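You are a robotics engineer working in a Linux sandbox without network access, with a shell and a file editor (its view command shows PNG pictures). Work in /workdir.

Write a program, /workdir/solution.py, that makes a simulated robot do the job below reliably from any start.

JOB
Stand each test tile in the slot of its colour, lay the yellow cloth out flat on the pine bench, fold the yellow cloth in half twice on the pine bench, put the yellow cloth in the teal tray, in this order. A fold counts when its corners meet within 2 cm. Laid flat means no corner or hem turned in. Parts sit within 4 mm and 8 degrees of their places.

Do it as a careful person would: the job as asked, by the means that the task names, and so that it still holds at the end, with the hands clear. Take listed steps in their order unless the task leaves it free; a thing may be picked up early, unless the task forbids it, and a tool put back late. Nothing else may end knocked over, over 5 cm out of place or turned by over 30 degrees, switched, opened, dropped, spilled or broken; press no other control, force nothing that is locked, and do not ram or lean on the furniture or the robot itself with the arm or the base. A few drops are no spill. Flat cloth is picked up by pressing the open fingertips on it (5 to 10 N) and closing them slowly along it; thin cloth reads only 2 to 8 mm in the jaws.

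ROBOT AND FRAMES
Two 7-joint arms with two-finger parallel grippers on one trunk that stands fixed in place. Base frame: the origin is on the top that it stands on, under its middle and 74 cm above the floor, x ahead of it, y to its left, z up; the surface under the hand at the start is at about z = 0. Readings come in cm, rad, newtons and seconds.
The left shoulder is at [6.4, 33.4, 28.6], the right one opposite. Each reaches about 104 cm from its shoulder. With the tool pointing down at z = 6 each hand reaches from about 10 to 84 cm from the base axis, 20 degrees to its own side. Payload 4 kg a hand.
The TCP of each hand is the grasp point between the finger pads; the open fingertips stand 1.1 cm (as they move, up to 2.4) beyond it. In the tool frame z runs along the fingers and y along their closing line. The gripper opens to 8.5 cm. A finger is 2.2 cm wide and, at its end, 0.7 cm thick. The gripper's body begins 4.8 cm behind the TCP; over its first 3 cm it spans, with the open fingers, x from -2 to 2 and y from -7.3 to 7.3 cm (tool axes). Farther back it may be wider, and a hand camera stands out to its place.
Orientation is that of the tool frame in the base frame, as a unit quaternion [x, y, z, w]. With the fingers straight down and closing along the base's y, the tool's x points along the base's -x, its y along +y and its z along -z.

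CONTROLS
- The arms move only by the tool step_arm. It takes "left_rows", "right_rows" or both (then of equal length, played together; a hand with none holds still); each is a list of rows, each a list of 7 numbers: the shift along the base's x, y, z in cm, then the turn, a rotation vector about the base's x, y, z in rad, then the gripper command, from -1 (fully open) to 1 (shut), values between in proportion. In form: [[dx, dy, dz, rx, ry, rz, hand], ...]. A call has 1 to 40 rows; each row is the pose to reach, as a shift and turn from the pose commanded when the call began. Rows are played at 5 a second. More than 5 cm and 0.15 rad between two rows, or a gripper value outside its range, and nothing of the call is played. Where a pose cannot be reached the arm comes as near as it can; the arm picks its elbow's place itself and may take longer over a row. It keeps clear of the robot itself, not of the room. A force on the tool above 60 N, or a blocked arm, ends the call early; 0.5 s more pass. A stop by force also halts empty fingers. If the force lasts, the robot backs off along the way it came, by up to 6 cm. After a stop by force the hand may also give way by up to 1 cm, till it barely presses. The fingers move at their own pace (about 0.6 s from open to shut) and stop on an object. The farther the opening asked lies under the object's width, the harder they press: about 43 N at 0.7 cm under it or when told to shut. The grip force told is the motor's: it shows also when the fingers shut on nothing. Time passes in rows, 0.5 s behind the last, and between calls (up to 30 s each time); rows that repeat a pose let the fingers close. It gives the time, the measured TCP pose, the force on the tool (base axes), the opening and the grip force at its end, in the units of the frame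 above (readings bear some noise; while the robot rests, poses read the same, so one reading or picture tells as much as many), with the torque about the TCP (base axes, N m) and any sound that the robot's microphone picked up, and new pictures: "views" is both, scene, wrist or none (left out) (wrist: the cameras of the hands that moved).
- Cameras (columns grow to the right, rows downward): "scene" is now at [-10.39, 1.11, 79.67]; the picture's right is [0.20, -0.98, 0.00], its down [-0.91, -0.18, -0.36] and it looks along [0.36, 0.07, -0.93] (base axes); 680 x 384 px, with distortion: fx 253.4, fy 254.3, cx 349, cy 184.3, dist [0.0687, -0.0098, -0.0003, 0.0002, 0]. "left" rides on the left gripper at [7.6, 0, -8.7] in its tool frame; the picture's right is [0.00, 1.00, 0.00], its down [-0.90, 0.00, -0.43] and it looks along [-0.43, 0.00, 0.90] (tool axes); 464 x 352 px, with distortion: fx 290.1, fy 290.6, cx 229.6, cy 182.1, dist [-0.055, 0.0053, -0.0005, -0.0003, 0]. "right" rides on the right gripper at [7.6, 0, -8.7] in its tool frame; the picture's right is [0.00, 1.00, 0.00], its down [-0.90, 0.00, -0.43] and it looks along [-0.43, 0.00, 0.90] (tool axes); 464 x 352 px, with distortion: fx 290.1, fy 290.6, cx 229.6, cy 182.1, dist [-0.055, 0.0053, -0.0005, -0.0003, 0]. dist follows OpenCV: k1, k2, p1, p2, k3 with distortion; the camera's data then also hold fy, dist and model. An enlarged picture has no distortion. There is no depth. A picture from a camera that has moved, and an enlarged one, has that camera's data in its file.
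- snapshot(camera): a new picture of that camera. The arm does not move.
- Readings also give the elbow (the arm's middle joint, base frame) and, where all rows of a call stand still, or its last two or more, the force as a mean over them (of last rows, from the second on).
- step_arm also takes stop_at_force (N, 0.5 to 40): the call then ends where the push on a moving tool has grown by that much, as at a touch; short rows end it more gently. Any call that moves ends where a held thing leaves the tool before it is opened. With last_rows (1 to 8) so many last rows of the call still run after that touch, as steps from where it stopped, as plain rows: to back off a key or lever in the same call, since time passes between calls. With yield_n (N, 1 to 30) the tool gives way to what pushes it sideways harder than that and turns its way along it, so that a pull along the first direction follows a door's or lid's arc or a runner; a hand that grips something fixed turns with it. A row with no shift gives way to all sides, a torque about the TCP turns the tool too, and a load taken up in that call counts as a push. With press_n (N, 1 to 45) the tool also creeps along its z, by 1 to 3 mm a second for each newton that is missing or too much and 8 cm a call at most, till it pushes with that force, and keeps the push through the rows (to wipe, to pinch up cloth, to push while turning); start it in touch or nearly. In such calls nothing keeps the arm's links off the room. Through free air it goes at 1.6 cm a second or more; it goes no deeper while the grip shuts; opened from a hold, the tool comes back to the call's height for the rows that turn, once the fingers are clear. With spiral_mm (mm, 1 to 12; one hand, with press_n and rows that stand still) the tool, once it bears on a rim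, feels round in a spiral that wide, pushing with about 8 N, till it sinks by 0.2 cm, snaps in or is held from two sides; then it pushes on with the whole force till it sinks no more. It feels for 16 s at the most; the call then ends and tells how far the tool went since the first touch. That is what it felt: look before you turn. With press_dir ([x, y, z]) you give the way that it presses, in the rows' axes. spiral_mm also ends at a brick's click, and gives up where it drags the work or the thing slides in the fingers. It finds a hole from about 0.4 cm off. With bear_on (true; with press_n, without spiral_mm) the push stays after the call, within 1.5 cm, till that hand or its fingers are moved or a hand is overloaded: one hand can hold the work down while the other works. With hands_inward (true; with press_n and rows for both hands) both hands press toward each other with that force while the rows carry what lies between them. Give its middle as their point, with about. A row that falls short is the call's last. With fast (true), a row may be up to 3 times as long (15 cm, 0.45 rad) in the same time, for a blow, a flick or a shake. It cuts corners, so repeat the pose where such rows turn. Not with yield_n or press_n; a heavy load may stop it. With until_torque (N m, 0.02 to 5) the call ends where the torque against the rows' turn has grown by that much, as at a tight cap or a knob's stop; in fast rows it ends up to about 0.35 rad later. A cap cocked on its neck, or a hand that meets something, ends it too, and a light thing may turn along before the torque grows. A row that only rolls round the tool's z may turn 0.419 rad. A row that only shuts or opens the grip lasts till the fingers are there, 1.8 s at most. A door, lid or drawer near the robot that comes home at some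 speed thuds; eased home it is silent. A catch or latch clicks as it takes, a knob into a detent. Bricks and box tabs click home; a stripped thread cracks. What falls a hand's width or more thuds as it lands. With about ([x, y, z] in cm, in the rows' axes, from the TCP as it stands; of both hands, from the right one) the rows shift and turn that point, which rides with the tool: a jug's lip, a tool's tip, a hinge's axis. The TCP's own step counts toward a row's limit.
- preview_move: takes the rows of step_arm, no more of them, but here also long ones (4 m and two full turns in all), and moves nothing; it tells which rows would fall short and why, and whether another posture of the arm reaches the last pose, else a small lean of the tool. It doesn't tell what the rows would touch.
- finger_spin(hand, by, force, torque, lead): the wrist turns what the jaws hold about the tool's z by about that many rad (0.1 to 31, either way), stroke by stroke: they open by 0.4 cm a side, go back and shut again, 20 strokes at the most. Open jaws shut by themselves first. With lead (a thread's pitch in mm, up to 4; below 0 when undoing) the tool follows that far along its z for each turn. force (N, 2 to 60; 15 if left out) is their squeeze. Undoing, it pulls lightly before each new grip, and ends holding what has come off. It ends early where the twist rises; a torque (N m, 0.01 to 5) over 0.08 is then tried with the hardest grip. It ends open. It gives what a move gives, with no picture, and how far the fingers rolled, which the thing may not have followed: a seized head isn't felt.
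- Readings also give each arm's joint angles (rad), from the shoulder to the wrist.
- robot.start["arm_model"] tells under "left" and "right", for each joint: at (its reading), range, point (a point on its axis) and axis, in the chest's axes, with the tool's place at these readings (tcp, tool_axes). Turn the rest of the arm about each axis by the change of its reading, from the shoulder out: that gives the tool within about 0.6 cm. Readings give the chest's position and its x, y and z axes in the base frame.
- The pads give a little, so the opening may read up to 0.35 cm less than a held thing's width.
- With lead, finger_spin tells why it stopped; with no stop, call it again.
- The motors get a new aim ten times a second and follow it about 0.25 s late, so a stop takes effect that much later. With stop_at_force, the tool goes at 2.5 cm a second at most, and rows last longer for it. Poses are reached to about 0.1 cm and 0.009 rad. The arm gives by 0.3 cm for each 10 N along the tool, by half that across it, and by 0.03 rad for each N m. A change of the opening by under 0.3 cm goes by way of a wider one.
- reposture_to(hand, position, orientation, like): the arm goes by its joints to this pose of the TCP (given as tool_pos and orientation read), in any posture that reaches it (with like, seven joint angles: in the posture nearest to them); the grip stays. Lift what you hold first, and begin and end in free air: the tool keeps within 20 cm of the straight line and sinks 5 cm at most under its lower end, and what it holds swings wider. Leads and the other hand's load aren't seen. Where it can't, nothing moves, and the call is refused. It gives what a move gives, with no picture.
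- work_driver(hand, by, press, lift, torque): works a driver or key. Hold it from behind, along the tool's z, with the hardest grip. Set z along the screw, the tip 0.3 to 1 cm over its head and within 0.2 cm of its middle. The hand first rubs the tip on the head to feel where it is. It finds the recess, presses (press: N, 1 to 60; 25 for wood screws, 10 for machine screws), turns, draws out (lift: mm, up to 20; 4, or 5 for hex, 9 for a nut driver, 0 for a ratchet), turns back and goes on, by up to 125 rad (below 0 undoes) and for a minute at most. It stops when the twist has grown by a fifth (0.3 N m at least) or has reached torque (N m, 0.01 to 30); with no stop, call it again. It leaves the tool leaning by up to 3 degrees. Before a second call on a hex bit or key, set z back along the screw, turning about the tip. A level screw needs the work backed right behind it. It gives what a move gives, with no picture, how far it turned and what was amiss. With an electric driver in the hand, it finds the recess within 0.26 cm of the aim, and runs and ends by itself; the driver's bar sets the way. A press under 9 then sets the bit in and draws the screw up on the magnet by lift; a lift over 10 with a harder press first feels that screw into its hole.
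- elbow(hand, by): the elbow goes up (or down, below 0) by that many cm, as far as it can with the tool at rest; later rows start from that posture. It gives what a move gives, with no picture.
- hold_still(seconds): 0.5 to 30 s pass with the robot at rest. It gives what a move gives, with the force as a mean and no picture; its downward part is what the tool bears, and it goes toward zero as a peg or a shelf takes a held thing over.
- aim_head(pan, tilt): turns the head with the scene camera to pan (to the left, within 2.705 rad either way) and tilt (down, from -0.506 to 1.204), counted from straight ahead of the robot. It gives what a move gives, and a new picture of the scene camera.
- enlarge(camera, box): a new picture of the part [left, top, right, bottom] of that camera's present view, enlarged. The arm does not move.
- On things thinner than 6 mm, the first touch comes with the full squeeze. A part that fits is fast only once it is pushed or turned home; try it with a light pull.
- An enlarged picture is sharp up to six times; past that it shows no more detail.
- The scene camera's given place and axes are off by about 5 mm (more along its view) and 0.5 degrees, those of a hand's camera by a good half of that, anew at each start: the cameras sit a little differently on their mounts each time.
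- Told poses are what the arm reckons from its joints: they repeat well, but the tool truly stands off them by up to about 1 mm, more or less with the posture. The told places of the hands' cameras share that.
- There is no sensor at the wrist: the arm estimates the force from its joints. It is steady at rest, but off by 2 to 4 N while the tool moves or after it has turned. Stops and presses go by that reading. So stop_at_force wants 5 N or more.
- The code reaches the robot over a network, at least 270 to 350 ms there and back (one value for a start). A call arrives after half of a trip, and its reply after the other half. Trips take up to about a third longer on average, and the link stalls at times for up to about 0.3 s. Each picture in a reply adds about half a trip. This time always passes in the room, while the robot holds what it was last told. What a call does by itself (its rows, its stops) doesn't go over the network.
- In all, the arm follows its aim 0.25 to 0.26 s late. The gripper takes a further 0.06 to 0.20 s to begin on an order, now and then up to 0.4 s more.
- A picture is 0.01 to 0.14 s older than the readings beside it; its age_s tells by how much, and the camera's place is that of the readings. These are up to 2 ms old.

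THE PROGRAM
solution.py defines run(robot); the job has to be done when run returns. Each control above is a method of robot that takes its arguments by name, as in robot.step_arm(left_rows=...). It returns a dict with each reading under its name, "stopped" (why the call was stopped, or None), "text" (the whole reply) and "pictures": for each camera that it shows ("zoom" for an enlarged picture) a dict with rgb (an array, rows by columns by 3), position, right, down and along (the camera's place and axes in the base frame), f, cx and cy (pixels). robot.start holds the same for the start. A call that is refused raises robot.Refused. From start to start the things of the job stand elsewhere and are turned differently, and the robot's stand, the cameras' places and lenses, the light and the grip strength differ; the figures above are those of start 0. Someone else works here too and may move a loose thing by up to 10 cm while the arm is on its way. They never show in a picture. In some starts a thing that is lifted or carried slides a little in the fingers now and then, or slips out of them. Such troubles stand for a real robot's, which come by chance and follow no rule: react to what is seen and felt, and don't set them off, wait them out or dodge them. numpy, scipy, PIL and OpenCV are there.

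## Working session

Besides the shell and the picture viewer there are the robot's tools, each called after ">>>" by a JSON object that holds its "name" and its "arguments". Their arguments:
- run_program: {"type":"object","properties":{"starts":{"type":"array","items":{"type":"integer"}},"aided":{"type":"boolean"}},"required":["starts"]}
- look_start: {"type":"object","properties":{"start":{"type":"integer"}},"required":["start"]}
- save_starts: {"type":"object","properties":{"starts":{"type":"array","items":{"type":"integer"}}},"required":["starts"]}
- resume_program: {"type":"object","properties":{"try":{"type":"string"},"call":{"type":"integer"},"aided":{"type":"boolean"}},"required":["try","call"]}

Start 0 reads:
t: 0.0
left_tool_pos: [45.86, -3.0, 36.31]
left_orientation: [0.0, 1.0, 0.0, 0.0]
left_wrist_force: [0.0, 0.0, 0.0]
left_ft_torque: [0.0, 0.0, 0.0]
left_finger_gap: 8.52
left_grasp_force: 0.1
left_joint angles: [0.778, 0.56, 0.101, 0.915, -0.054, 1.67, 2.443]
left_elbow: [22.32, 17.6, 64.2]
right_tool_pos: [16.9, -66.27, 31.54]
right_orientation: [-0.001, 1.0, -0.001, 0.001]
right_wrist_force: [0.0, 0.0, 0.0]
right_ft_torque: [0.0, 0.0, 0.0]
right_finger_gap: 8.52
right_grasp_force: 0.1
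right_joint angles: [-0.906, 0.103, 0.396, 1.73, -0.042, 1.314, -1.829]
right_elbow: [8.4, -37.0, 70.4]
chest position: [-0.02, 0.01, 28.56]
chest axes: [[1.0, 0.0, 0.0], [0.0, 1.0, 0.0], [0.0, 0.0, 1.0]]
head pan, tilt: [0.195, 1.201]
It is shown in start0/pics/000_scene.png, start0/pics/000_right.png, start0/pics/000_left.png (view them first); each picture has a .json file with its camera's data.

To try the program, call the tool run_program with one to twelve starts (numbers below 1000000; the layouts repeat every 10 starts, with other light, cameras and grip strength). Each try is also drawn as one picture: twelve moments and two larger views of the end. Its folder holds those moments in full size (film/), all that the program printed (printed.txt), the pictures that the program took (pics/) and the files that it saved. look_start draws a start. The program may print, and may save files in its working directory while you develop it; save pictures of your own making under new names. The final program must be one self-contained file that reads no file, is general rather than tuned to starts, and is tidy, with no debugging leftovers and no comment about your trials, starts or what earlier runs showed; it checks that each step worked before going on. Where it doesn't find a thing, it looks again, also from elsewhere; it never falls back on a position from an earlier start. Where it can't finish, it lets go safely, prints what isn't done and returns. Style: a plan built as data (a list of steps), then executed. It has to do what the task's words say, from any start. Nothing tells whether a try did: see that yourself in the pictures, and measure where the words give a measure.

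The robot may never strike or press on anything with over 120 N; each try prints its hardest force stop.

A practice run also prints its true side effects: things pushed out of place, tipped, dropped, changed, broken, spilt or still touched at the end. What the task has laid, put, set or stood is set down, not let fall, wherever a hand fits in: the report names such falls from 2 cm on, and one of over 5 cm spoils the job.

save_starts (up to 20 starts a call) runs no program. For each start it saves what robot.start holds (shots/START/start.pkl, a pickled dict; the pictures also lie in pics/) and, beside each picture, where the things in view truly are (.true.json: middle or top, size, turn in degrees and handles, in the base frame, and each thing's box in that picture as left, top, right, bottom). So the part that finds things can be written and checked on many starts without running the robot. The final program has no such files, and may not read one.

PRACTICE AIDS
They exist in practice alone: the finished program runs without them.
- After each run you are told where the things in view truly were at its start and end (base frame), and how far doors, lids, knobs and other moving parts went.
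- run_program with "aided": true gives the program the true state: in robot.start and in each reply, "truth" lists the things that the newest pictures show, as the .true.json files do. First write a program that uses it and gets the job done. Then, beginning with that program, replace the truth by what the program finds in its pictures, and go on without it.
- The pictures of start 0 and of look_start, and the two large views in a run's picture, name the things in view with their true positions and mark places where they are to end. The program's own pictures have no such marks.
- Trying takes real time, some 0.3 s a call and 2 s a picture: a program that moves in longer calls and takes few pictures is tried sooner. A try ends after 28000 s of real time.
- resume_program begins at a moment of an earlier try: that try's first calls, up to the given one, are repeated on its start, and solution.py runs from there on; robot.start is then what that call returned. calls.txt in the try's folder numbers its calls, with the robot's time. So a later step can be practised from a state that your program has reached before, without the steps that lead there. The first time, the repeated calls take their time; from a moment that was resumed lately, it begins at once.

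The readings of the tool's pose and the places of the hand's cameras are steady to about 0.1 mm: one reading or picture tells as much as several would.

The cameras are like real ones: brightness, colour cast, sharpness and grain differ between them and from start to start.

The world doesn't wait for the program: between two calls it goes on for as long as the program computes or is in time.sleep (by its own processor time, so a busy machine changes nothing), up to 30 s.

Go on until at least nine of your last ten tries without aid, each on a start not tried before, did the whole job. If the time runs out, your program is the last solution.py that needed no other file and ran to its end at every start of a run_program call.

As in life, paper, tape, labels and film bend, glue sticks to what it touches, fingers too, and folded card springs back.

```bash
cd /workdir; ls -laR . | head -50; cat start0/pics/*.json; nproc; free -g; python3 -c "import cv2, numpy, scipy; print(cv2.__version__, numpy.__version__, scipy.__version__)"
```

```text
.:
total 16
drwxr-xr-x  4 agent agent 4096 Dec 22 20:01 .
drwxr-xr-x 22 root  root  4096 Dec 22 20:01 ..
drwxr-xr-x  2 agent agent 4096 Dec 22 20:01 pics
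drwxr-xr-x  3 agent agent 4096 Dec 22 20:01 start0

./pics:
total 8
drwxr-xr-x 2 agent agent 4096 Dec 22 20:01 .
drwxr-xr-x 4 agent agent 4096 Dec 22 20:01 ..

./start0:
total 12
drwxr-xr-x 3 agent agent 4096 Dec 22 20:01 .
drwxr-xr-x 4 agent agent 4096 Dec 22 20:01 ..
drwxr-xr-x 2 agent agent 4096 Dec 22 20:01 pics

./start0/pics:
total 812
drwxr-xr-x 2 agent agent   4096 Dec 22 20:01 .
drwxr-xr-x 3 agent agent   4096 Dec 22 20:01 ..
-rw-r--r-- 1 agent agent    273 Jan  1  1970 000_left.json
-rw-r--r-- 1 agent agent 210889 Jan  1  1970 000_left.png
-rw-r--r-- 1 agent agent    272 Jan  1  1970 000_right.json
-rw-r--r-- 1 agent agent 251306 Jan  1  1970 000_right.png
-rw-r--r-- 1 agent agent    272 Jan  1  1970 000_scene.json
-rw-r--r-- 1 agent agent 340728 Jan  1  1970 000_scene.png
{"position": [38.25, -2.97, 44.95], "right": [0.0016, 1.0, -0.0001], "down": [0.9032, -0.0014, 0.4292], "along": [0.4292, -0.0008, -0.9032], "f": 290.1, "cx": 229.6, "cy": 182.1, "fy": 290.6, "dist": [-0.055, 0.0053, -0.0005, -0.0003, 0], "model": "radial", "age_s": 0.051}{"position": [9.21, -66.3, 40.21], "right": [-0.0011, 1.0, -0.0029], "down": [0.9025, 0.0022, 0.4307], "along": [0.4307, -0.0021, -0.9025], "f": 290.1, "cx": 229.6, "cy": 182.1, "fy": 290.6, "dist": [-0.055, 0.0053, -0.0005, -0.0003, 0], "model": "radial", "age_s": 0.038}{"position": [-10.39, 1.11, 79.67], "right": [0.195, -0.9808, 0.0], "down": [-0.9142, -0.1817, -0.3624], "along": [0.3554, 0.0707, -0.932], "f": 253.4, "cx": 349.0, "cy": 184.3, "fy": 254.3, "dist": [0.0687, -0.0098, -0.0003, 0.0002, 0], "model": "radial", "age_s": 0.037}2
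               total        used        free      shared  buff/cache   available
Mem:               3           0           3           0           0           3
Swap:              0           0           0
4.12.0 2.3.5 1.16.1
```

View /workdir/start0/pics/000_scene.png

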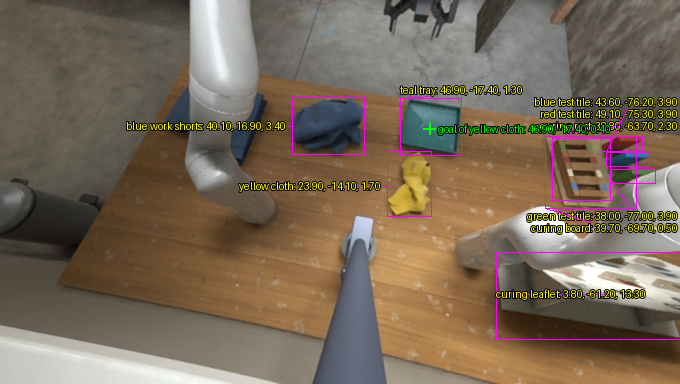

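View /workdir/start0/pics/000_left.png

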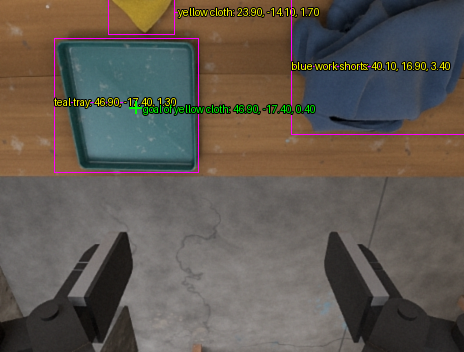

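View /workdir/start0/pics/000_right.png

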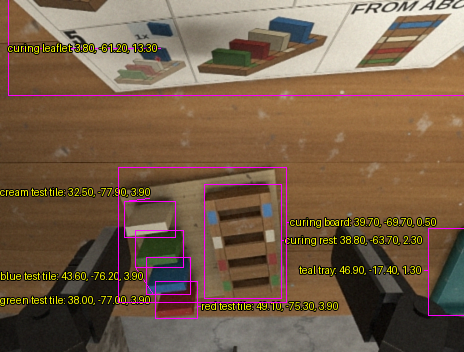

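>>> {"name": "save_starts", "arguments": {"starts": [0,1,2,3,4,5,6,7,8,9,10,11,12,13,14,15,16,17,18,19]}}

```text
shots/0: start.pkl, pics/000_scene.true.json, pics/000_right.true.json, pics/000_left.true.json
shots/1: start.pkl, pics/000_scene.true.json, pics/000_right.true.json, pics/000_left.true.json
shots/2: start.pkl, pics/000_scene.true.json, pics/000_right.true.json, pics/000_left.true.json
shots/3: start.pkl, pics/000_scene.true.json, pics/000_right.true.json, pics/000_left.true.json
shots/4: start.pkl, pics/000_scene.true.json, pics/000_right.true.json, pics/000_left.true.json
shots/5: start.pkl, pics/000_scene.true.json, pics/000_right.true.json, pics/000_left.true.json
shots/6: start.pkl, pics/000_scene.true.json, pics/000_right.true.json, pics/000_left.true.json
shots/7: start.pkl, pics/000_scene.true.json, pics/000_right.true.json, pics/000_left.true.json
shots/8: start.pkl, pics/000_scene.true.json, pics/000_right.true.json, pics/000_left.true.json
shots/9: start.pkl, pics/000_scene.true.json, pics/000_right.true.json, pics/000_left.true.json
shots/10: start.pkl, pics/000_scene.true.json, pics/000_right.true.json, pics/000_left.true.json
shots/11: start.pkl, pics/000_scene.true.json, pics/000_right.true.json, pics/000_left.true.json
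shots/12: start.pkl, pics/000_scene.true.json, pics/000_right.true.json, pics/000_left.true.json
shots/13: start.pkl, pics/000_scene.true.json, pics/000_right.true.json, pics/000_left.true.json
shots/14: start.pkl, pics/000_scene.true.json, pics/000_right.true.json, pics/000_left.true.json
shots/15: start.pkl, pics/000_scene.true.json, pics/000_right.true.json, pics/000_left.true.json
shots/16: start.pkl, pics/000_scene.true.json, pics/000_right.true.json, pics/000_left.true.json
shots/17: start.pkl, pics/000_scene.true.json, pics/000_right.true.json, pics/000_left.true.json
shots/18: start.pkl, pics/000_scene.true.json, pics/000_right.true.json, pics/000_left.true.json
shots/19: start.pkl, pics/000_scene.true.json, pics/000_right.true.json, pics/000_left.true.json
```

>>> {"name": "look_start", "arguments": {"start": 1}}

```text
t: 0.0
left_tool_pos: [45.18, -8.49, 30.42]
left_orientation: [0.0, 1.0, 0.0, 0.0]
left_wrist_force: [0.0, 0.0, 0.0]
left_ft_torque: [0.0, 0.0, 0.0]
left_finger_gap: 8.53
left_grasp_force: 0.1
left_joint angles: [0.887, 0.654, 0.169, 0.939, -0.103, 1.555, 2.391]
left_elbow: [22.7, 13.39, 61.9]
right_tool_pos: [6.42, -80.19, 26.03]
right_orientation: [0.0, 1.0, 0.0, 0.0]
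right_wrist_force: [0.0, 0.0, 0.0]
right_ft_torque: [0.0, 0.0, 0.0]
right_finger_gap: 8.53
right_grasp_force: 0.0
right_joint angles: [-1.45, 0.424, 0.169, 1.471, -0.073, 1.251, -1.511]
right_elbow: [7.5, -50.4, 66.91]
chest position: [-0.01, 0.0, 28.59]
chest axes: [[1.0, -0.0002, 0.0], [0.0002, 1.0, 0.0], [0.0, 0.0, 1.0]]
head pan, tilt: [0.005, 1.201]
pictures: runs/002_start1/pics/000_scene.png, runs/002_start1/pics/000_right.png, runs/002_start1/pics/000_left.png
```

```bash
cd /workdir; ls shots/0 shots/0/pics; cat shots/0/pics/000_scene.true.json; echo; python3 -c "
import pickle
s=pickle.load(open('shots/0/start.pkl','rb'))
for k,v in s.items():
    if k=='pictures':
        for c,p in v.items(): print(c,{a:(b if a!='rgb' else b.shape) for a,b in p.items()})
    else: print(k,repr(v))
"
```

```text
shots/0:
pics
start.pkl

shots/0/pics:
000_left.json
000_left.png
000_left.true.json
000_right.json
000_right.png
000_right.true.json
000_scene.json
000_scene.png
000_scene.true.json
{"time_s": 0.0, "things": [{"name": "curing rest", "centre": [38.8, -63.7, 2.3], "size": [9.6, 19.6, 2.8], "yaw": 99.0, "tilt": 0, "foot_top_z": [0.9, 3.7], "box": [552, 138, 610, 200]}, {"name": "green test tile", "centre": [38.0, -77.0, 3.9], "size": [6.0, 1.6, 6.0], "yaw": 99.0, "tilt": 0, "foot_top_z": [0.9, 6.9], "box": [611, 169, 655, 183]}, {"name": "red test tile", "centre": [49.1, -75.3, 3.9], "size": [6.0, 1.6, 6.0], "yaw": 99.0, "tilt": 0, "foot_top_z": [0.9, 6.9], "box": [601, 136, 642, 151]}, {"name": "cream test tile", "centre": [32.5, -77.9, 3.9], "size": [6.0, 1.6, 6.0], "yaw": 99.0, "tilt": 0, "foot_top_z": [0.9, 6.9]}, {"name": "blue test tile", "centre": [43.6, -76.2, 3.9], "size": [6.0, 1.6, 6.0], "yaw": 99.0, "tilt": 0, "foot_top_z": [0.9, 6.9], "box": [606, 152, 649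, 166]}, {"name": "yellow cloth", "centre": [23.9, -14.1, 1.7], "corners": [[36.3, -14.5, 0.9], [16.8, -6.1, 1.2], [14.9, -17.3, 2.6], [31.6, -19.0, 0.3]], "top_z": 5.1, "own_corners": [[25.1, -12.3, 1.4], [36.3, -14.5, 0.9], [19.9, -20.1, 0.1], [12.4, -9.5, 0.1]], "lies_open": 0.28, "box": [387, 151, 431, 216]}, {"name": "pine bench", "top": [17.0, -24.2, 0.0], "size": [206.4, 81.0], "yaw": -90.0}, {"name": "linen tray", "top": [46.9, -17.4, 0.4], "size": [18.4, 18.4], "yaw": 89.0}, {"name": "curing leaflet", "centre": [3.8, -61.2, 13.3], "size": [42.0, 19.3, 26.5], "yaw": 95.0, "tilt": 0, "foot_top_z": [0.0, 26.5], "box": [496, 252, 724, 339]}, {"name": "teal tray", "centre": [46.9, -17.4, 1.3], "size": [19.0, 19.0, 2.5], "yaw": 89.0, "tilt": 0, "foot_top_z": [0.0, 2.5], "box": [400, 98, 461, 155]}, {"name": "curing board", "centre": [39.7, -69.7, 0.5], "size": [24.0, 24.0, 0.9], "yaw": 99.0, "tilt": 0, "foot_top_z": [0.0, 0.9], "box": [545, 136, 636, 208]}, {"name": "blue work shorts", "centre": [40.1, 16.9, 3.4], "corners": [[49.4, 9.5, 3.4], [43.9, 31.8, 0.2], [32.0, 29.3, 0.3], [34.6, 6.4, 0.1]], "top_z": 11.5, "own_corners": [[44.7, 15.9, 0.1], [43.8, 28.8, 0.1], [33.4, 28.7, 0.6], [30.8, 13.9, 0.2]], "lies_open": 0.18, "neck": [38.1, 24.5, 0.1], "box": [292, 97, 364, 154]}]}
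stopped None
text 't: 0.0\nleft_tool_pos: [45.86, -3.0, 36.31]\nleft_orientation: [0.0, 1.0, 0.0, 0.0]\nleft_wrist_force: [0.0, 0.0, 0.0]\nleft_ft_torque: [0.0, 0.0, 0.0]\nleft_finger_gap: 8.52\nleft_grasp_force: 0.1\nleft_joint angles: [0.778, 0.56, 0.101, 0.915, -0.054, 1.67, 2.443]\nleft_elbow: [22.32, 17.6, 64.2]\nright_tool_pos: [16.9, -66.27, 31.54]\nright_orientation: [-0.001, 1.0, -0.001, 0.001]\nright_wrist_force: [0.0, 0.0, 0.0]\nright_ft_torque: [0.0, 0.0, 0.0]\nright_finger_gap: 8.52\nright_grasp_force: 0.1\nright_joint angles: [-0.906, 0.103, 0.396, 1.73, -0.042, 1.314, -1.829]\nright_elbow: [8.4, -37.0, 70.4]\nchest position: [-0.02, 0.01, 28.56]\nchest axes: [[1.0, 0.0, 0.0], [0.0, 1.0, 0.0], [0.0, 0.0, 1.0]]\nhead pan, tilt: [0.195, 1.201]'
t 0.0
left_tool_pos [45.86, -3.0, 36.31]
left_orientation [0.0, 1.0, 0.0, 0.0]
left_wrist_force [0.0, 0.0, 0.0]
left_ft_torque [0.0, 0.0, 0.0]
left_finger_gap 8.52
left_grasp_force 0.1
left_joint angles [0.778, 0.56, 0.101, 0.915, -0.054, 1.67, 2.443]
left_elbow [22.32, 17.6, 64.2]
right_tool_pos [16.9, -66.27, 31.54]
right_orientation [-0.001, 1.0, -0.001, 0.001]
right_wrist_force [0.0, 0.0, 0.0]
right_ft_torque [0.0, 0.0, 0.0]
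right_finger_gap 8.52
right_grasp_force 0.1
right_joint angles [-0.906, 0.103, 0.396, 1.73, -0.042, 1.314, -1.829]
right_elbow [8.4, -37.0, 70.4]
chest position [-0.02, 0.01, 28.56]
chest axes [[1.0, 0.0, 0.0], [0.0, 1.0, 0.0], [0.0, 0.0, 1.0]]
head pan, tilt [0.195, 1.201]
scene {'position': array([-10.39,   1.11,  79.67]), 'right': array([ 0.195 , -0.9808,  0.    ]), 'down': array([-0.9142, -0.1817, -0.3624]), 'along': array([ 0.3554,  0.0707, -0.932 ]), 'f': 253.4, 'cx': 349.0, 'cy': 184.3, 'fy': 254.3, 'dist': array([ 0.0687, -0.0098, -0.0003,  0.0002,  0.    ]), 'model': 'radial', 'age_s': 0.037, 'rgb': (384, 680, 3)}
right {'position': array([  9.21, -66.3 ,  40.21]), 'right': array([-0.0011,  1.    , -0.0029]), 'down': array([0.9025, 0.0022, 0.4307]), 'along': array([ 0.4307, -0.0021, -0.9025]), 'f': 290.1, 'cx': 229.6, 'cy': 182.1, 'fy': 290.6, 'dist': array([-0.055 ,  0.0053, -0.0005, -0.0003,  0.    ]), 'model': 'radial', 'age_s': 0.038, 'rgb': (352, 464, 3)}
left {'position': array([38.25, -2.97, 44.95]), 'right': array([ 1.6e-03,  1.0e+00, -1.0e-04]), 'down': array([ 0.9032, -0.0014,  0.4292]), 'along': array([ 4.292e-01, -8.000e-04, -9.032e-01]), 'f': 290.1, 'cx': 229.6, 'cy': 182.1, 'fy': 290.6, 'dist': array([-0.055 ,  0.0053, -0.0005, -0.0003,  0.    ]), 'model': 'radial', 'age_s': 0.051, 'rgb': (352, 464, 3)}
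arm_model {'left': {'at': [0.77894, 0.56043, 0.10158, 0.91385, -0.05428, 1.66976, 2.44416], 'range': [[-3.05433, 3.05433], [-2.19911, 2.19911], [-3.05433, 3.05433], [0.03491, 2.53073], [-3.05433, 3.05433], [-2.04204, 2.04204], [-3.05433, 3.05433]], 'point': [[6.0, 33.0, -12.83], [6.38, 33.38, 0.0], [14.78, 25.98, 17.82], [22.34, 17.63, 35.61], [37.82, 3.81, 37.63], [45.88, -2.98, 38.67], [45.87, -2.99, 21.92]], 'axis': [[0.0, 0.0, -1.0], [0.7025, 0.7116, 0.0], [0.3783, -0.3735, 0.847], [0.6378, 0.7683, 0.0539], [0.7623, -0.6397, 0.0985], [0.6428, 0.766, -0.0001], [-0.0003, 0.0001, -1.0]], 'slides': [False, False, False, False, False, False, False], 'tcp': [45.86, -2.99, 7.72], 'tool_axes': [[-1.0, 0.0007, 0.0003], [0.0007, 1.0, 0.0001], [-0.0003, 0.0001, -1.0]]}, 'right': {'at': [-0.9053, 0.10332, 0.39619, 1.72927, -0.04171, 1.31458, -1.82963], 'range': [[-3.05433, 3.05433], [-2.19911, 2.19911], [-3.05433, 3.05433], [0.03491, 2.53073], [-3.05433, 3.05433], [-2.04204, 2.04204], [-3.05433, 3.05433]], 'point': [[6.0, -33.0, -12.83], [5.58, -33.33, 0.0], [6.41, -35.43, 20.93], [8.37, -36.97, 41.83], [14.19, -56.29, 36.58], [16.85, -66.19, 33.92], [16.89, -66.23, 17.18]], 'axis': [[0.0, 0.0, 1.0], [0.7866, 0.6174, 0.0], [-0.0636, 0.0811, -0.9947], [0.9627, 0.2677, -0.0398], [-0.2497, 0.9353, 0.2508], [0.9662, 0.2578, 0.0006], [-0.0013, 0.0024, 1.0]], 'slides': [False, False, False, False, False, False, False], 'tcp': [16.91, -66.26, 2.97], 'tool_axes': [[-1.0, -0.0019, -0.0013], [-0.0018, 1.0, -0.0024], [0.0013, -0.0024, -1.0]]}}
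```

```bash
cd /workdir; mkdir -p dev tmp; python3 -c "
import cv2, numpy as np
ims=[cv2.imread(f'shots/{i}/pics/000_scene.png') for i in range(10)]
print([i.shape for i in ims])
ims=[cv2.resize(i,(680,384)) for i in ims]
cv2.imwrite('tmp/a.png',np.vstack([np.hstack(ims[0:2]),np.hstack(ims[2:4]),np.hstack(ims[4:6])]))
cv2.imwrite('tmp/b.png',np.vstack([np.hstack(ims[6:8]),np.hstack(ims[8:10])]))
"
```

```text
[(384, 680, 3), (384, 680, 3), (384, 680, 3), (384, 680, 3), (384, 680, 3), (384, 680, 3), (384, 680, 3), (384, 680, 3), (384, 680, 3), (384, 680, 3)]
```

View /workdir/tmp/a.png

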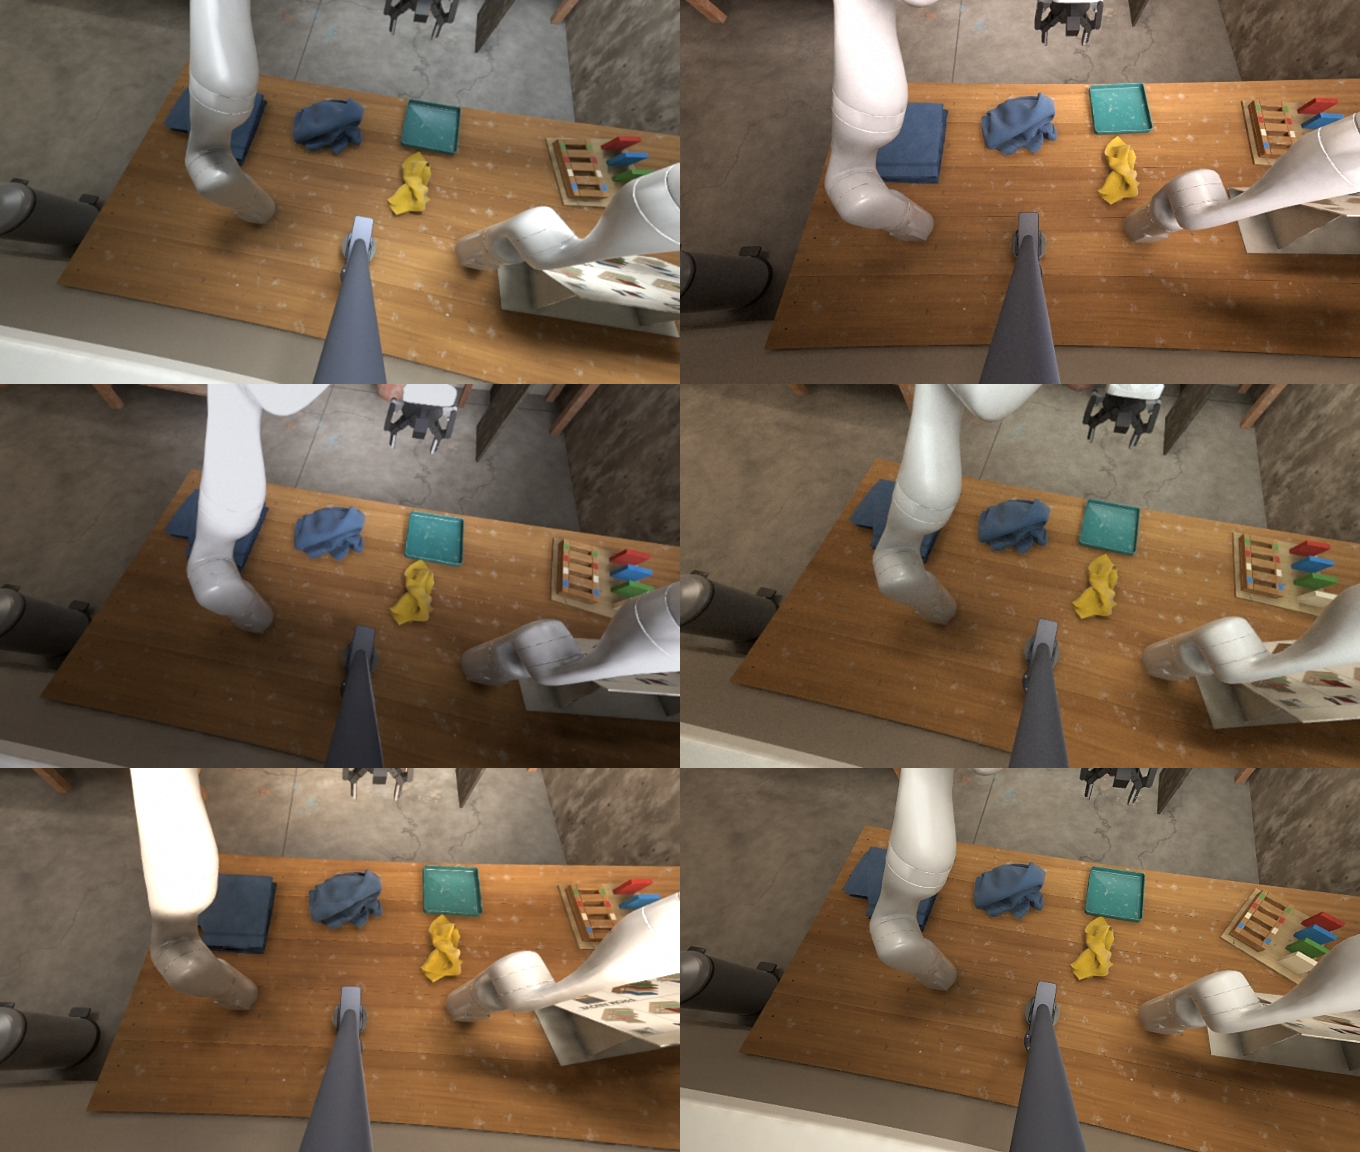

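View /workdir/tmp/b.png

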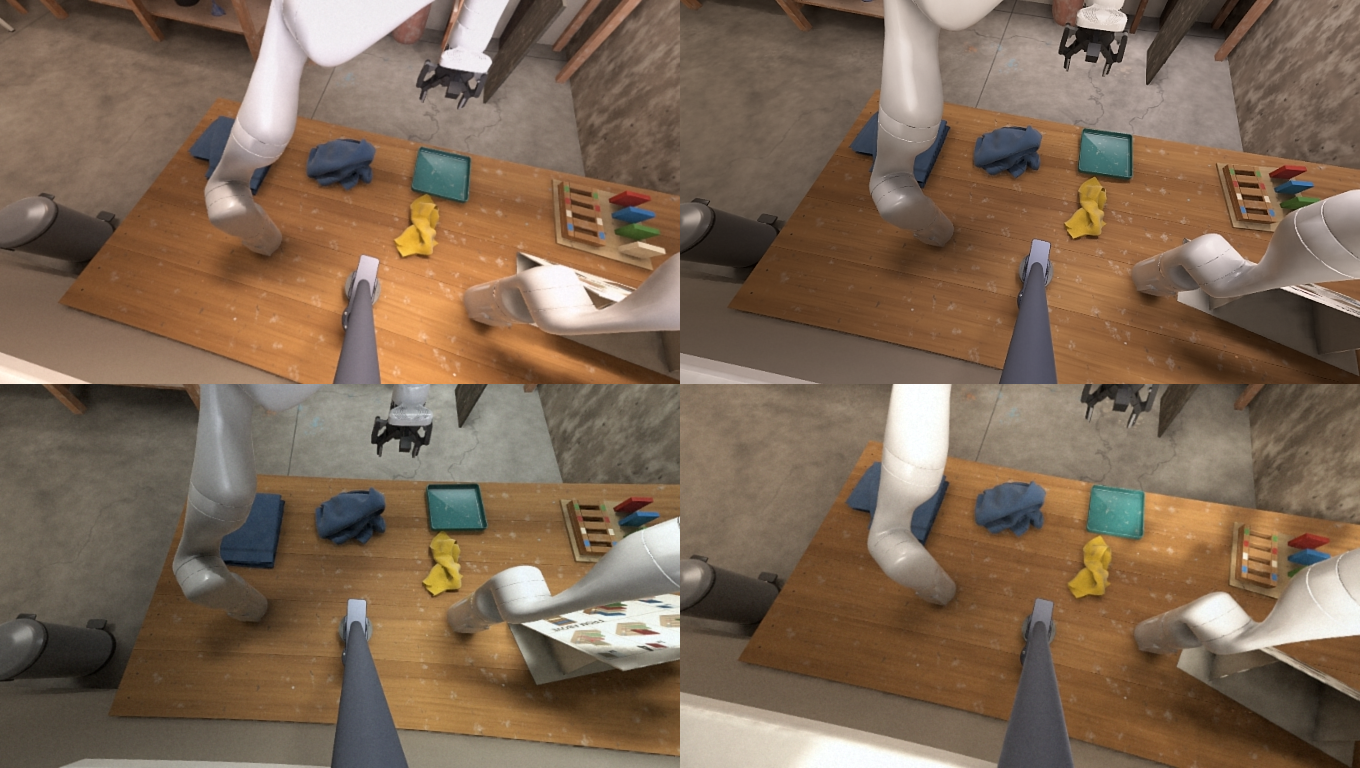

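```bash
cd /workdir; python3 -c "
import json,pickle
for i in range(20):
    s=pickle.load(open(f'shots/{i}/start.pkl','rb'))
    print('---',i,s['left_tool_pos'],s['right_tool_pos'],s['pictures']['scene']['position'],s['pictures']['scene']['f'],s['pictures']['left']['f'], s['text'].split('\n')[-1])
    if i>=11: continue
    d={}
    for c in ['scene','left','right']:
        for t in json.load(open(f'shots/{i}/pics/000_{c}.true.json'))['things']:
            d[t['name']]=t
    for n,t in sorted(d.items()):
        t=dict(t); t.pop('box',None); t.pop('name'); t.pop('foot_top_z',None); t.pop('tilt',None)
        if 'shorts' in n: t={'centre':t['centre']}
        if n=='yellow cloth': t.pop('corners')
        if n=='linen tray': continue
        print('  ',n,*t.values())
"
```

```text
--- 0 [45.86, -3.0, 36.31] [16.9, -66.27, 31.54] [-10.39   1.11  79.67] 253.4 290.1 head pan, tilt: [0.195, 1.201]
   blue test tile [43.6, -76.2, 3.9] [6.0, 1.6, 6.0] 99.0
   blue work shorts [40.1, 16.9, 3.4]
   cream test tile [32.5, -77.9, 3.9] [6.0, 1.6, 6.0] 99.0
   curing board [39.7, -69.7, 0.5] [24.0, 24.0, 0.9] 99.0
   curing leaflet [3.8, -61.2, 13.3] [42.0, 19.3, 26.5] 95.0
   curing rest [38.8, -63.7, 2.3] [9.6, 19.6, 2.8] 99.0
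   green test tile [38.0, -77.0, 3.9] [6.0, 1.6, 6.0] 99.0
   pine bench [17.0, -24.2, 0.0] [206.4, 81.0] -90.0
   red test tile [49.1, -75.3, 3.9] [6.0, 1.6, 6.0] 99.0
   teal tray [46.9, -17.4, 1.3] [19.0, 19.0, 2.5] 89.0
   yellow cloth [23.9, -14.1, 1.7] 5.1 [[25.1, -12.3, 1.4], [36.3, -14.5, 0.9], [19.9, -20.1, 0.1], [12.4, -9.5, 0.1]] 0.28
--- 1 [45.18, -8.49, 30.42] [6.42, -80.19, 26.03] [-1.028e+01  3.000e-02  7.966e+01] 268.0 290.1 head pan, tilt: [0.005, 1.201]
   blue test tile [39.1, -90.5, 3.9] [6.0, 1.6, 6.0] 85.0
   blue work shorts [40.1, 1.9, 3.4]
   cream test tile [27.9, -89.4, 3.9] [6.0, 1.6, 6.0] 85.0
   curing board [36.9, -83.3, 0.5] [24.0, 24.0, 0.9] 85.0
   curing leaflet [9.1, -81.9, 13.3] [42.0, 19.3, 26.5] 91.0
   curing rest [37.5, -77.3, 2.3] [9.6, 19.6, 2.8] 85.0
   green test tile [33.5, -90.0, 3.9] [6.0, 1.6, 6.0] 85.0
   pine bench [17.0, -39.2, 0.0] [206.4, 81.0] -90.0
   red test tile [44.6, -91.0, 3.9] [6.0, 1.6, 6.0] 85.0
   teal tray [46.8, -30.9, 1.3] [19.0, 19.0, 2.5] 93.0
   yellow cloth [23.9, -29.1, 1.7] 5.1 [[25.1, -27.3, 1.4], [36.3, -29.5, 0.9], [19.9, -35.1, 0.1], [12.4, -24.5, 0.1]] 0.28
--- 2 [45.88, -2.77, 36.26] [16.64, -66.27, 31.54] [-9.76  1.29 80.19] 265.0 290.1 head pan, tilt: [0.204, 1.114]
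   blue test tile [42.3, -75.2, 3.9] [6.0, 1.6, 6.0] 82.0
   blue work shorts [40.1, 16.9, 3.4]
   cream test tile [31.2, -73.6, 3.9] [6.0, 1.6, 6.0] 82.0
   curing board [40.5, -67.9, 0.5] [24.0, 24.0, 0.9] 82.0
   curing leaflet [10.6, -63.7, 13.3] [42.0, 19.3, 26.5] 100.0
   curing rest [41.4, -61.9, 2.3] [9.6, 19.6, 2.8] 82.0
   green test tile [36.8, -74.4, 3.9] [6.0, 1.6, 6.0] 82.0
   pine bench [17.0, -24.2, 0.0] [206.4, 81.0] -90.0
   red test tile [47.9, -76.0, 3.9] [6.0, 1.6, 6.0] 82.0
   teal tray [45.5, -18.0, 1.3] [19.0, 19.0, 2.5] 90.0
   yellow cloth [23.9, -14.1, 1.7] 5.1 [[25.1, -12.3, 1.4], [36.4, -14.5, 0.9], [19.9, -20.1, 0.1], [12.4, -9.5, 0.1]] 0.28
--- 3 [45.66, -5.3, 36.33] [20.81, -78.16, 26.52] [-9.99  1.38 80.01] 263.9 290.1 head pan, tilt: [0.225, 1.141]
   blue test tile [44.4, -74.0, 3.9] [6.0, 1.6, 6.0] 88.0
   blue work shorts [40.1, 16.9, 3.4]
   cream test tile [33.2, -73.6, 3.9] [6.0, 1.6, 6.0] 88.0
   curing board [41.9, -66.9, 0.5] [24.0, 24.0, 0.9] 88.0
   curing leaflet [8.7, -62.9, 13.3] [42.0, 19.3, 26.5] 109.0
   curing rest [42.1, -60.9, 2.3] [9.6, 19.6, 2.8] 88.0
   green test tile [38.8, -73.8, 3.9] [6.0, 1.6, 6.0] 88.0
   pine bench [17.0, -24.2, 0.0] [206.4, 81.0] -90.0
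   red test tile [50.0, -74.2, 3.9] [6.0, 1.6, 6.0] 88.0
   teal tray [47.2, -14.5, 1.3] [19.0, 19.0, 2.5] 89.0
   yellow cloth [23.9, -14.1, 1.7] 5.1 [[25.1, -12.3, 1.4], [36.3, -14.5, 0.9], [19.9, -20.1, 0.1], [12.4, -9.5, 0.1]] 0.28
--- 4 [45.85, -3.49, 36.31] [7.15, -80.5, 25.93] [-10.28   0.26  79.67] 262.0 290.1 head pan, tilt: [0.045, 1.201]
   blue test tile [41.2, -88.6, 3.9] [6.0, 1.6, 6.0] 92.0
   blue work shorts [40.1, 1.9, 3.4]
   cream test tile [30.0, -89.1, 3.9] [6.0, 1.6, 6.0] 92.0
   curing board [38.1, -81.7, 0.5] [24.0, 24.0, 0.9] 92.0
   curing leaflet [5.8, -74.9, 13.3] [42.0, 19.3, 26.5] 104.0
   curing rest [37.9, -75.8, 2.3] [9.6, 19.6, 2.8] 92.0
   green test tile [35.6, -88.8, 3.9] [6.0, 1.6, 6.0] 92.0
   pine bench [17.0, -39.2, 0.0] [206.4, 81.0] -90.0
   red test tile [46.8, -88.4, 3.9] [6.0, 1.6, 6.0] 92.0
   yellow cloth [23.9, -29.1, 1.7] 5.1 [[25.1, -27.3, 1.4], [36.3, -29.6, 1.0], [19.9, -35.1, 0.1], [12.4, -24.5, 0.1]] 0.28
--- 5 [45.58, -5.99, 36.3] [20.58, -78.11, 27.14] [-10.38   1.07  79.67] 258.2 290.1 head pan, tilt: [0.188, 1.201]
   blue test tile [38.6, -76.1, 3.9] [6.0, 1.6, 6.0] 60.0
   blue work shorts [40.1, 16.9, 3.4]
   cream test tile [28.9, -70.4, 3.9] [6.0, 1.6, 6.0] 60.0
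   curing board [39.7, -68.6, 0.5] [24.0, 24.0, 0.9] 60.0
   curing leaflet [9.7, -67.9, 13.3] [42.0, 19.3, 26.5] 94.0
   curing rest [42.7, -63.4, 2.3] [9.6, 19.6, 2.8] 60.0
   green test tile [33.7, -73.3, 3.9] [6.0, 1.6, 6.0] 60.0
   pine bench [17.0, -24.2, 0.0] [206.4, 81.0] -90.0
   red test tile [43.4, -78.9, 3.9] [6.0, 1.6, 6.0] 60.0
   teal tray [45.5, -18.0, 1.3] [19.0, 19.0, 2.5] 90.0
   yellow cloth [23.9, -14.1, 1.7] 5.1 [[25.1, -12.3, 1.4], [36.4, -14.5, 0.9], [19.9, -20.1, 0.1], [12.4, -9.5, 0.1]] 0.28
--- 6 [45.31, -7.77, 33.26] [20.55, -78.05, 27.81] [-9.56  1.77 80.46] 249.8 290.1 head pan, tilt: [0.267, 1.072]
   blue test tile [44.2, -73.9, 3.9] [6.0, 1.6, 6.0] 88.0
   blue work shorts [40.1, 16.9, 3.4]
   cream test tile [33.0, -73.5, 3.9] [6.0, 1.6, 6.0] 88.0
   curing board [41.7, -66.8, 0.5] [24.0, 24.0, 0.9] 88.0
   curing leaflet [13.5, -63.6, 13.3] [42.0, 19.3, 26.5] 87.0
   curing rest [41.9, -60.8, 2.3] [9.6, 19.6, 2.8] 88.0
   green test tile [38.6, -73.7, 3.9] [6.0, 1.6, 6.0] 88.0
   pine bench [17.0, -24.2, 0.0] [206.4, 81.0] -90.0
   red test tile [49.8, -74.1, 3.9] [6.0, 1.6, 6.0] 88.0
   teal tray [45.5, -18.0, 1.3] [19.0, 19.0, 2.5] 90.0
   yellow cloth [23.9, -14.1, 1.7] 5.1 [[25.1, -12.3, 1.4], [36.3, -14.5, 0.9], [19.9, -20.1, 0.1], [12.4, -9.5, 0.1]] 0.28
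--- 7 [45.91, -2.48, 36.31] [17.0, -66.24, 32.79] [-9.79  1.3  80.16] 249.9 290.1 head pan, tilt: [0.208, 1.119]
   blue test tile [43.9, -76.4, 3.9] [6.0, 1.6, 6.0] 96.0
   blue work shorts [40.1, 16.9, 3.4]
   cream test tile [32.8, -77.6, 3.9] [6.0, 1.6, 6.0] 96.0
   curing board [40.4, -69.7, 0.5] [24.0, 24.0, 0.9] 96.0
   curing leaflet [7.5, -63.2, 13.3] [42.0, 19.3, 26.5] 80.0
   curing rest [39.8, -63.8, 2.3] [9.6, 19.6, 2.8] 96.0
   green test tile [38.4, -77.0, 3.9] [6.0, 1.6, 6.0] 96.0
   pine bench [17.0, -24.2, 0.0] [206.4, 81.0] -90.0
   red test tile [49.5, -75.8, 3.9] [6.0, 1.6, 6.0] 96.0
   teal tray [46.8, -17.4, 1.3] [19.0, 19.0, 2.5] 92.0
   yellow cloth [23.9, -14.1, 1.7] 5.1 [[25.1, -12.3, 1.4], [36.3, -14.5, 0.9], [19.9, -20.1, 0.1], [12.4, -9.5, 0.1]] 0.28
--- 8 [45.07, -9.0, 26.42] [6.85, -80.45, 25.31] [-10.29   0.36  79.67] 253.1 290.1 head pan, tilt: [0.063, 1.201]
   blue test tile [40.9, -90.1, 3.9] [6.0, 1.6, 6.0] 88.0
   blue work shorts [40.1, 1.9, 3.4]
   cream test tile [29.8, -89.8, 3.9] [6.0, 1.6, 6.0] 88.0
   curing board [38.3, -83.0, 0.5] [24.0, 24.0, 0.9] 88.0
   curing leaflet [3.4, -68.5, 13.3] [42.0, 19.3, 26.5] 105.0
   curing rest [38.5, -77.0, 2.3] [9.6, 19.6, 2.8] 88.0
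   green test tile [35.4, -90.0, 3.9] [6.0, 1.6, 6.0] 88.0
   pine bench [17.0, -39.2, 0.0] [206.4, 81.0] -90.0
   red test tile [46.5, -90.3, 3.9] [6.0, 1.6, 6.0] 88.0
   teal tray [45.9, -34.2, 1.3] [19.0, 19.0, 2.5] 93.0
   yellow cloth [23.9, -29.1, 1.7] 5.1 [[25.1, -27.3, 1.4], [36.5, -29.5, 0.9], [19.9, -35.1, 0.1], [12.4, -24.5, 0.1]] 0.28
--- 9 [45.61, -5.88, 36.28] [17.08, -66.23, 32.58] [-10.41   1.24  79.67] 255.8 290.1 head pan, tilt: [0.216, 1.201]
   blue test tile [39.9, -76.4, 3.9] [6.0, 1.6, 6.0] 84.0
   blue work shorts [40.1, 16.9, 3.4]
   cream test tile [28.8, -75.2, 3.9] [6.0, 1.6, 6.0] 84.0
   curing board [37.9, -69.2, 0.5] [24.0, 24.0, 0.9] 84.0
   curing leaflet [1.5, -63.5, 13.3] [42.0, 19.3, 26.5] 71.0
   curing rest [38.6, -63.2, 2.3] [9.6, 19.6, 2.8] 84.0
   green test tile [34.3, -75.8, 3.9] [6.0, 1.6, 6.0] 84.0
   pine bench [17.0, -24.2, 0.0] [206.4, 81.0] -90.0
   red test tile [45.5, -77.1, 3.9] [6.0, 1.6, 6.0] 84.0
   teal tray [46.8, -18.6, 1.3] [19.0, 19.0, 2.5] 92.0
   yellow cloth [23.9, -14.1, 1.7] 5.1 [[25.1, -12.3, 1.4], [36.3, -14.5, 0.9], [19.9, -20.1, 0.1], [12.4, -9.5, 0.1]] 0.28
--- 10 [45.92, -2.18, 36.27] [16.73, -66.29, 33.33] [-9.48  1.48 80.34] 245.0 290.1 head pan, tilt: [0.223, 1.077]
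   blue test tile [43.6, -76.2, 3.9] [6.0, 1.6, 6.0] 99.0
   blue work shorts [40.1, 16.9, 3.4]
   cream test tile [32.5, -77.9, 3.9] [6.0, 1.6, 6.0] 99.0
   curing board [39.7, -69.7, 0.5] [24.0, 24.0, 0.9] 99.0
   curing leaflet [3.8, -61.2, 13.3] [42.0, 19.3, 26.5] 95.0
   curing rest [38.8, -63.7, 2.3] [9.6, 19.6, 2.8] 99.0
   green test tile [38.0, -77.0, 3.9] [6.0, 1.6, 6.0] 99.0
   pine bench [17.0, -24.2, 0.0] [206.4, 81.0] -90.0
   red test tile [49.1, -75.3, 3.9] [6.0, 1.6, 6.0] 99.0
   teal tray [46.9, -17.4, 1.3] [19.0, 19.0, 2.5] 89.0
   yellow cloth [23.9, -14.1, 1.7] 5.1 [[25.1, -12.3, 1.4], [36.3, -14.5, 0.9], [19.9, -20.1, 0.1], [12.4, -9.5, 0.1]] 0.28
--- 11 [36.84, -7.44, 35.29] [6.68, -80.44, 27.87] [-9.51  0.21 80.3 ] 234.7 290.1 head pan, tilt: [0.031, 1.096]
--- 12 [37.14, -5.91, 33.03] [20.65, -78.2, 26.52] [-9.88  1.34 80.1 ] 263.7 290.1 head pan, tilt: [0.215, 1.127]
--- 13 [45.62, -5.86, 36.31] [20.59, -78.08, 26.88] [-10.45   1.35  79.66] 262.2 290.1 head pan, tilt: [0.237, 1.201]
--- 14 [45.94, -2.71, 36.1] [16.83, -66.27, 35.24] [-10.29   0.27  79.67] 261.6 290.1 head pan, tilt: [0.047, 1.201]
--- 15 [45.83, -3.62, 36.38] [16.74, -66.25, 32.41] [-10.37   0.97  79.67] 264.8 290.1 head pan, tilt: [0.171, 1.201]
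--- 16 [45.29, -7.96, 33.34] [16.83, -66.29, 30.99] [-8.89  1.66 81.11] 253.2 290.1 head pan, tilt: [0.229, 0.977]
--- 17 [45.39, -7.32, 35.92] [16.68, -66.24, 36.32] [-9.93  1.25 80.04] 252.7 290.1 head pan, tilt: [0.202, 1.138]
--- 18 [45.71, -4.96, 36.29] [6.77, -80.52, 30.73] [-10.29   0.32  79.66] 254.7 290.1 head pan, tilt: [0.056, 1.201]
--- 19 [46.03, -0.71, 36.31] [16.6, -66.22, 32.27] [-9.45  1.47 80.5 ] 250.2 290.1 head pan, tilt: [0.22, 1.066]
```

```bash
cd /workdir; cat > dev/base.py <<'EOF'
import json, pickle, time
import numpy as np, cv2
from scipy.spatial.transform import Rotation as Rot

def down(yaw=0.0, lean=0.0):
    """tool pointing down, turned by yaw about base z; lean>0 tips the fingers forward (away from the camera side)"""
    return Rot.from_euler('z', yaw) * Rot.from_euler('y', -lean) * Rot.from_quat([0, 1, 0, 0])

class Bot:
    def __init__(s, robot):
        s.r = robot; s.last = robot.start
        s.grip = {h: 1 - 2 * min(s.last[h + '_finger_gap'], 8.5) / 8.5 for h in ('left', 'right')}
        for h in s.grip:
            if s.last[h + '_grasp_force'] > 10: s.grip[h] = 1.0
    def pos(s, h): return np.array(s.last[h + '_tool_pos'], float)
    def rot(s, h): return Rot.from_quat(s.last[h + '_orientation'])
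    def call(s, name, **k):
        r = getattr(s.r, name)(**k)
        if 'left_tool_pos' in r or 'right_tool_pos' in r:
            s.last = {**s.last, **r}
        if r.get('stopped'): print('STOP', name, r['stopped'])
        return r
    def move(s, goals, speed=4.0, turn=0.12, hold=0, **k):
        """goals: hand -> (pos, rot, grip)"""
        n = 1; d = {}
        for h, (p, R, g) in goals.items():
            dp = np.zeros(3) if p is None else np.array(p, float) - s.pos(h)
            dr = np.zeros(3) if R is None else (R * s.rot(h).inv()).as_rotvec()
            if g is not None: s.grip[h] = g
            d[h] = dp, dr
            n = max(n, int(np.ceil(np.linalg.norm(dp) / speed)), int(np.ceil(np.linalg.norm(dr) / turn)))
        n = min(n, 40 - hold)
        rows = {h + '_rows': [[*map(float, dp * min(1, i / n)), *map(float, dr * min(1, i / n)), float(s.grip[h])] for i in range(1, n + 1 + hold)] for h, (dp, dr) in d.items()}
        return s.call('step_arm', **rows, **k)
    def go(s, h, p=None, R=None, g=None, **k): return s.move({h: (p, R, g)}, **k)

def save(name, r):
    pickle.dump({k: v for k, v in r.items()}, open(name + '.pkl', 'wb'))
def truth(r, name):
    t = r.get('truth')
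    t = t['things'] if isinstance(t, dict) else t
    for x in t or []:
        if x['name'] == name: return x
EOF
cat > dev/e1.py <<'EOF'
def run(robot):
    b = Bot(robot)
    print(robot.start['truth'])
    r = b.go('right', [30, -66, 34], down(), views='wrist'); print(r['text']); print(r.keys())
    r = b.go('right', [30, -66, 34], down(0, -0.7), views='wrist'); print(r['text'])
    r = b.call('enlarge', camera='right', box=[0, 0, 464, 352]); print(r['text']); print({k: (v if k != 'rgb' else v.shape) for k, v in r['pictures']['zoom'].items()})
    r = b.go('right', [38, -66, 20], down(), views='wrist'); print(r['text']); save('v1', r)
    r = b.call('enlarge', camera='right', box=[132, 60, 400, 260]); save('v2', r); print({k: (v if k != 'rgb' else v.shape) for k, v in r['pictures']['zoom'].items()})
    r = b.go('right', [42, -63, 14], down(0, -0.44), views='wrist'); print(r['text']); save('v3', r)
    r = b.call('enlarge', camera='right', box=[100, 40, 364, 300]); save('v4', r)
    r = b.go('right', [39, -55, 16], down(-1.57, 0), views='wrist'); print(r['text']); save('v5', r)
    r = b.call('enlarge', camera='right', box=[60, 0, 404, 260]); save('v6', r)
    r = b.go('left', [26, -14, 22], down(0, -0.2), views='both'); print(r['text']); save('v7', r)
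    r = b.call('enlarge', camera='scene', box=[340, 90, 500, 240]); save('v8', r); print({k: (v if k != 'rgb' else v.shape) for k, v in r['pictures']['zoom'].items()})
    r = b.call('enlarge', camera='left', box=[0, 0, 464, 352]); save('v9', r)
    r = b.call('aim_head', pan=-1.0, tilt=0.9); print(r['text'])
EOF
cat dev/base.py dev/e1.py > solution.py
```

```text
(no output)
```

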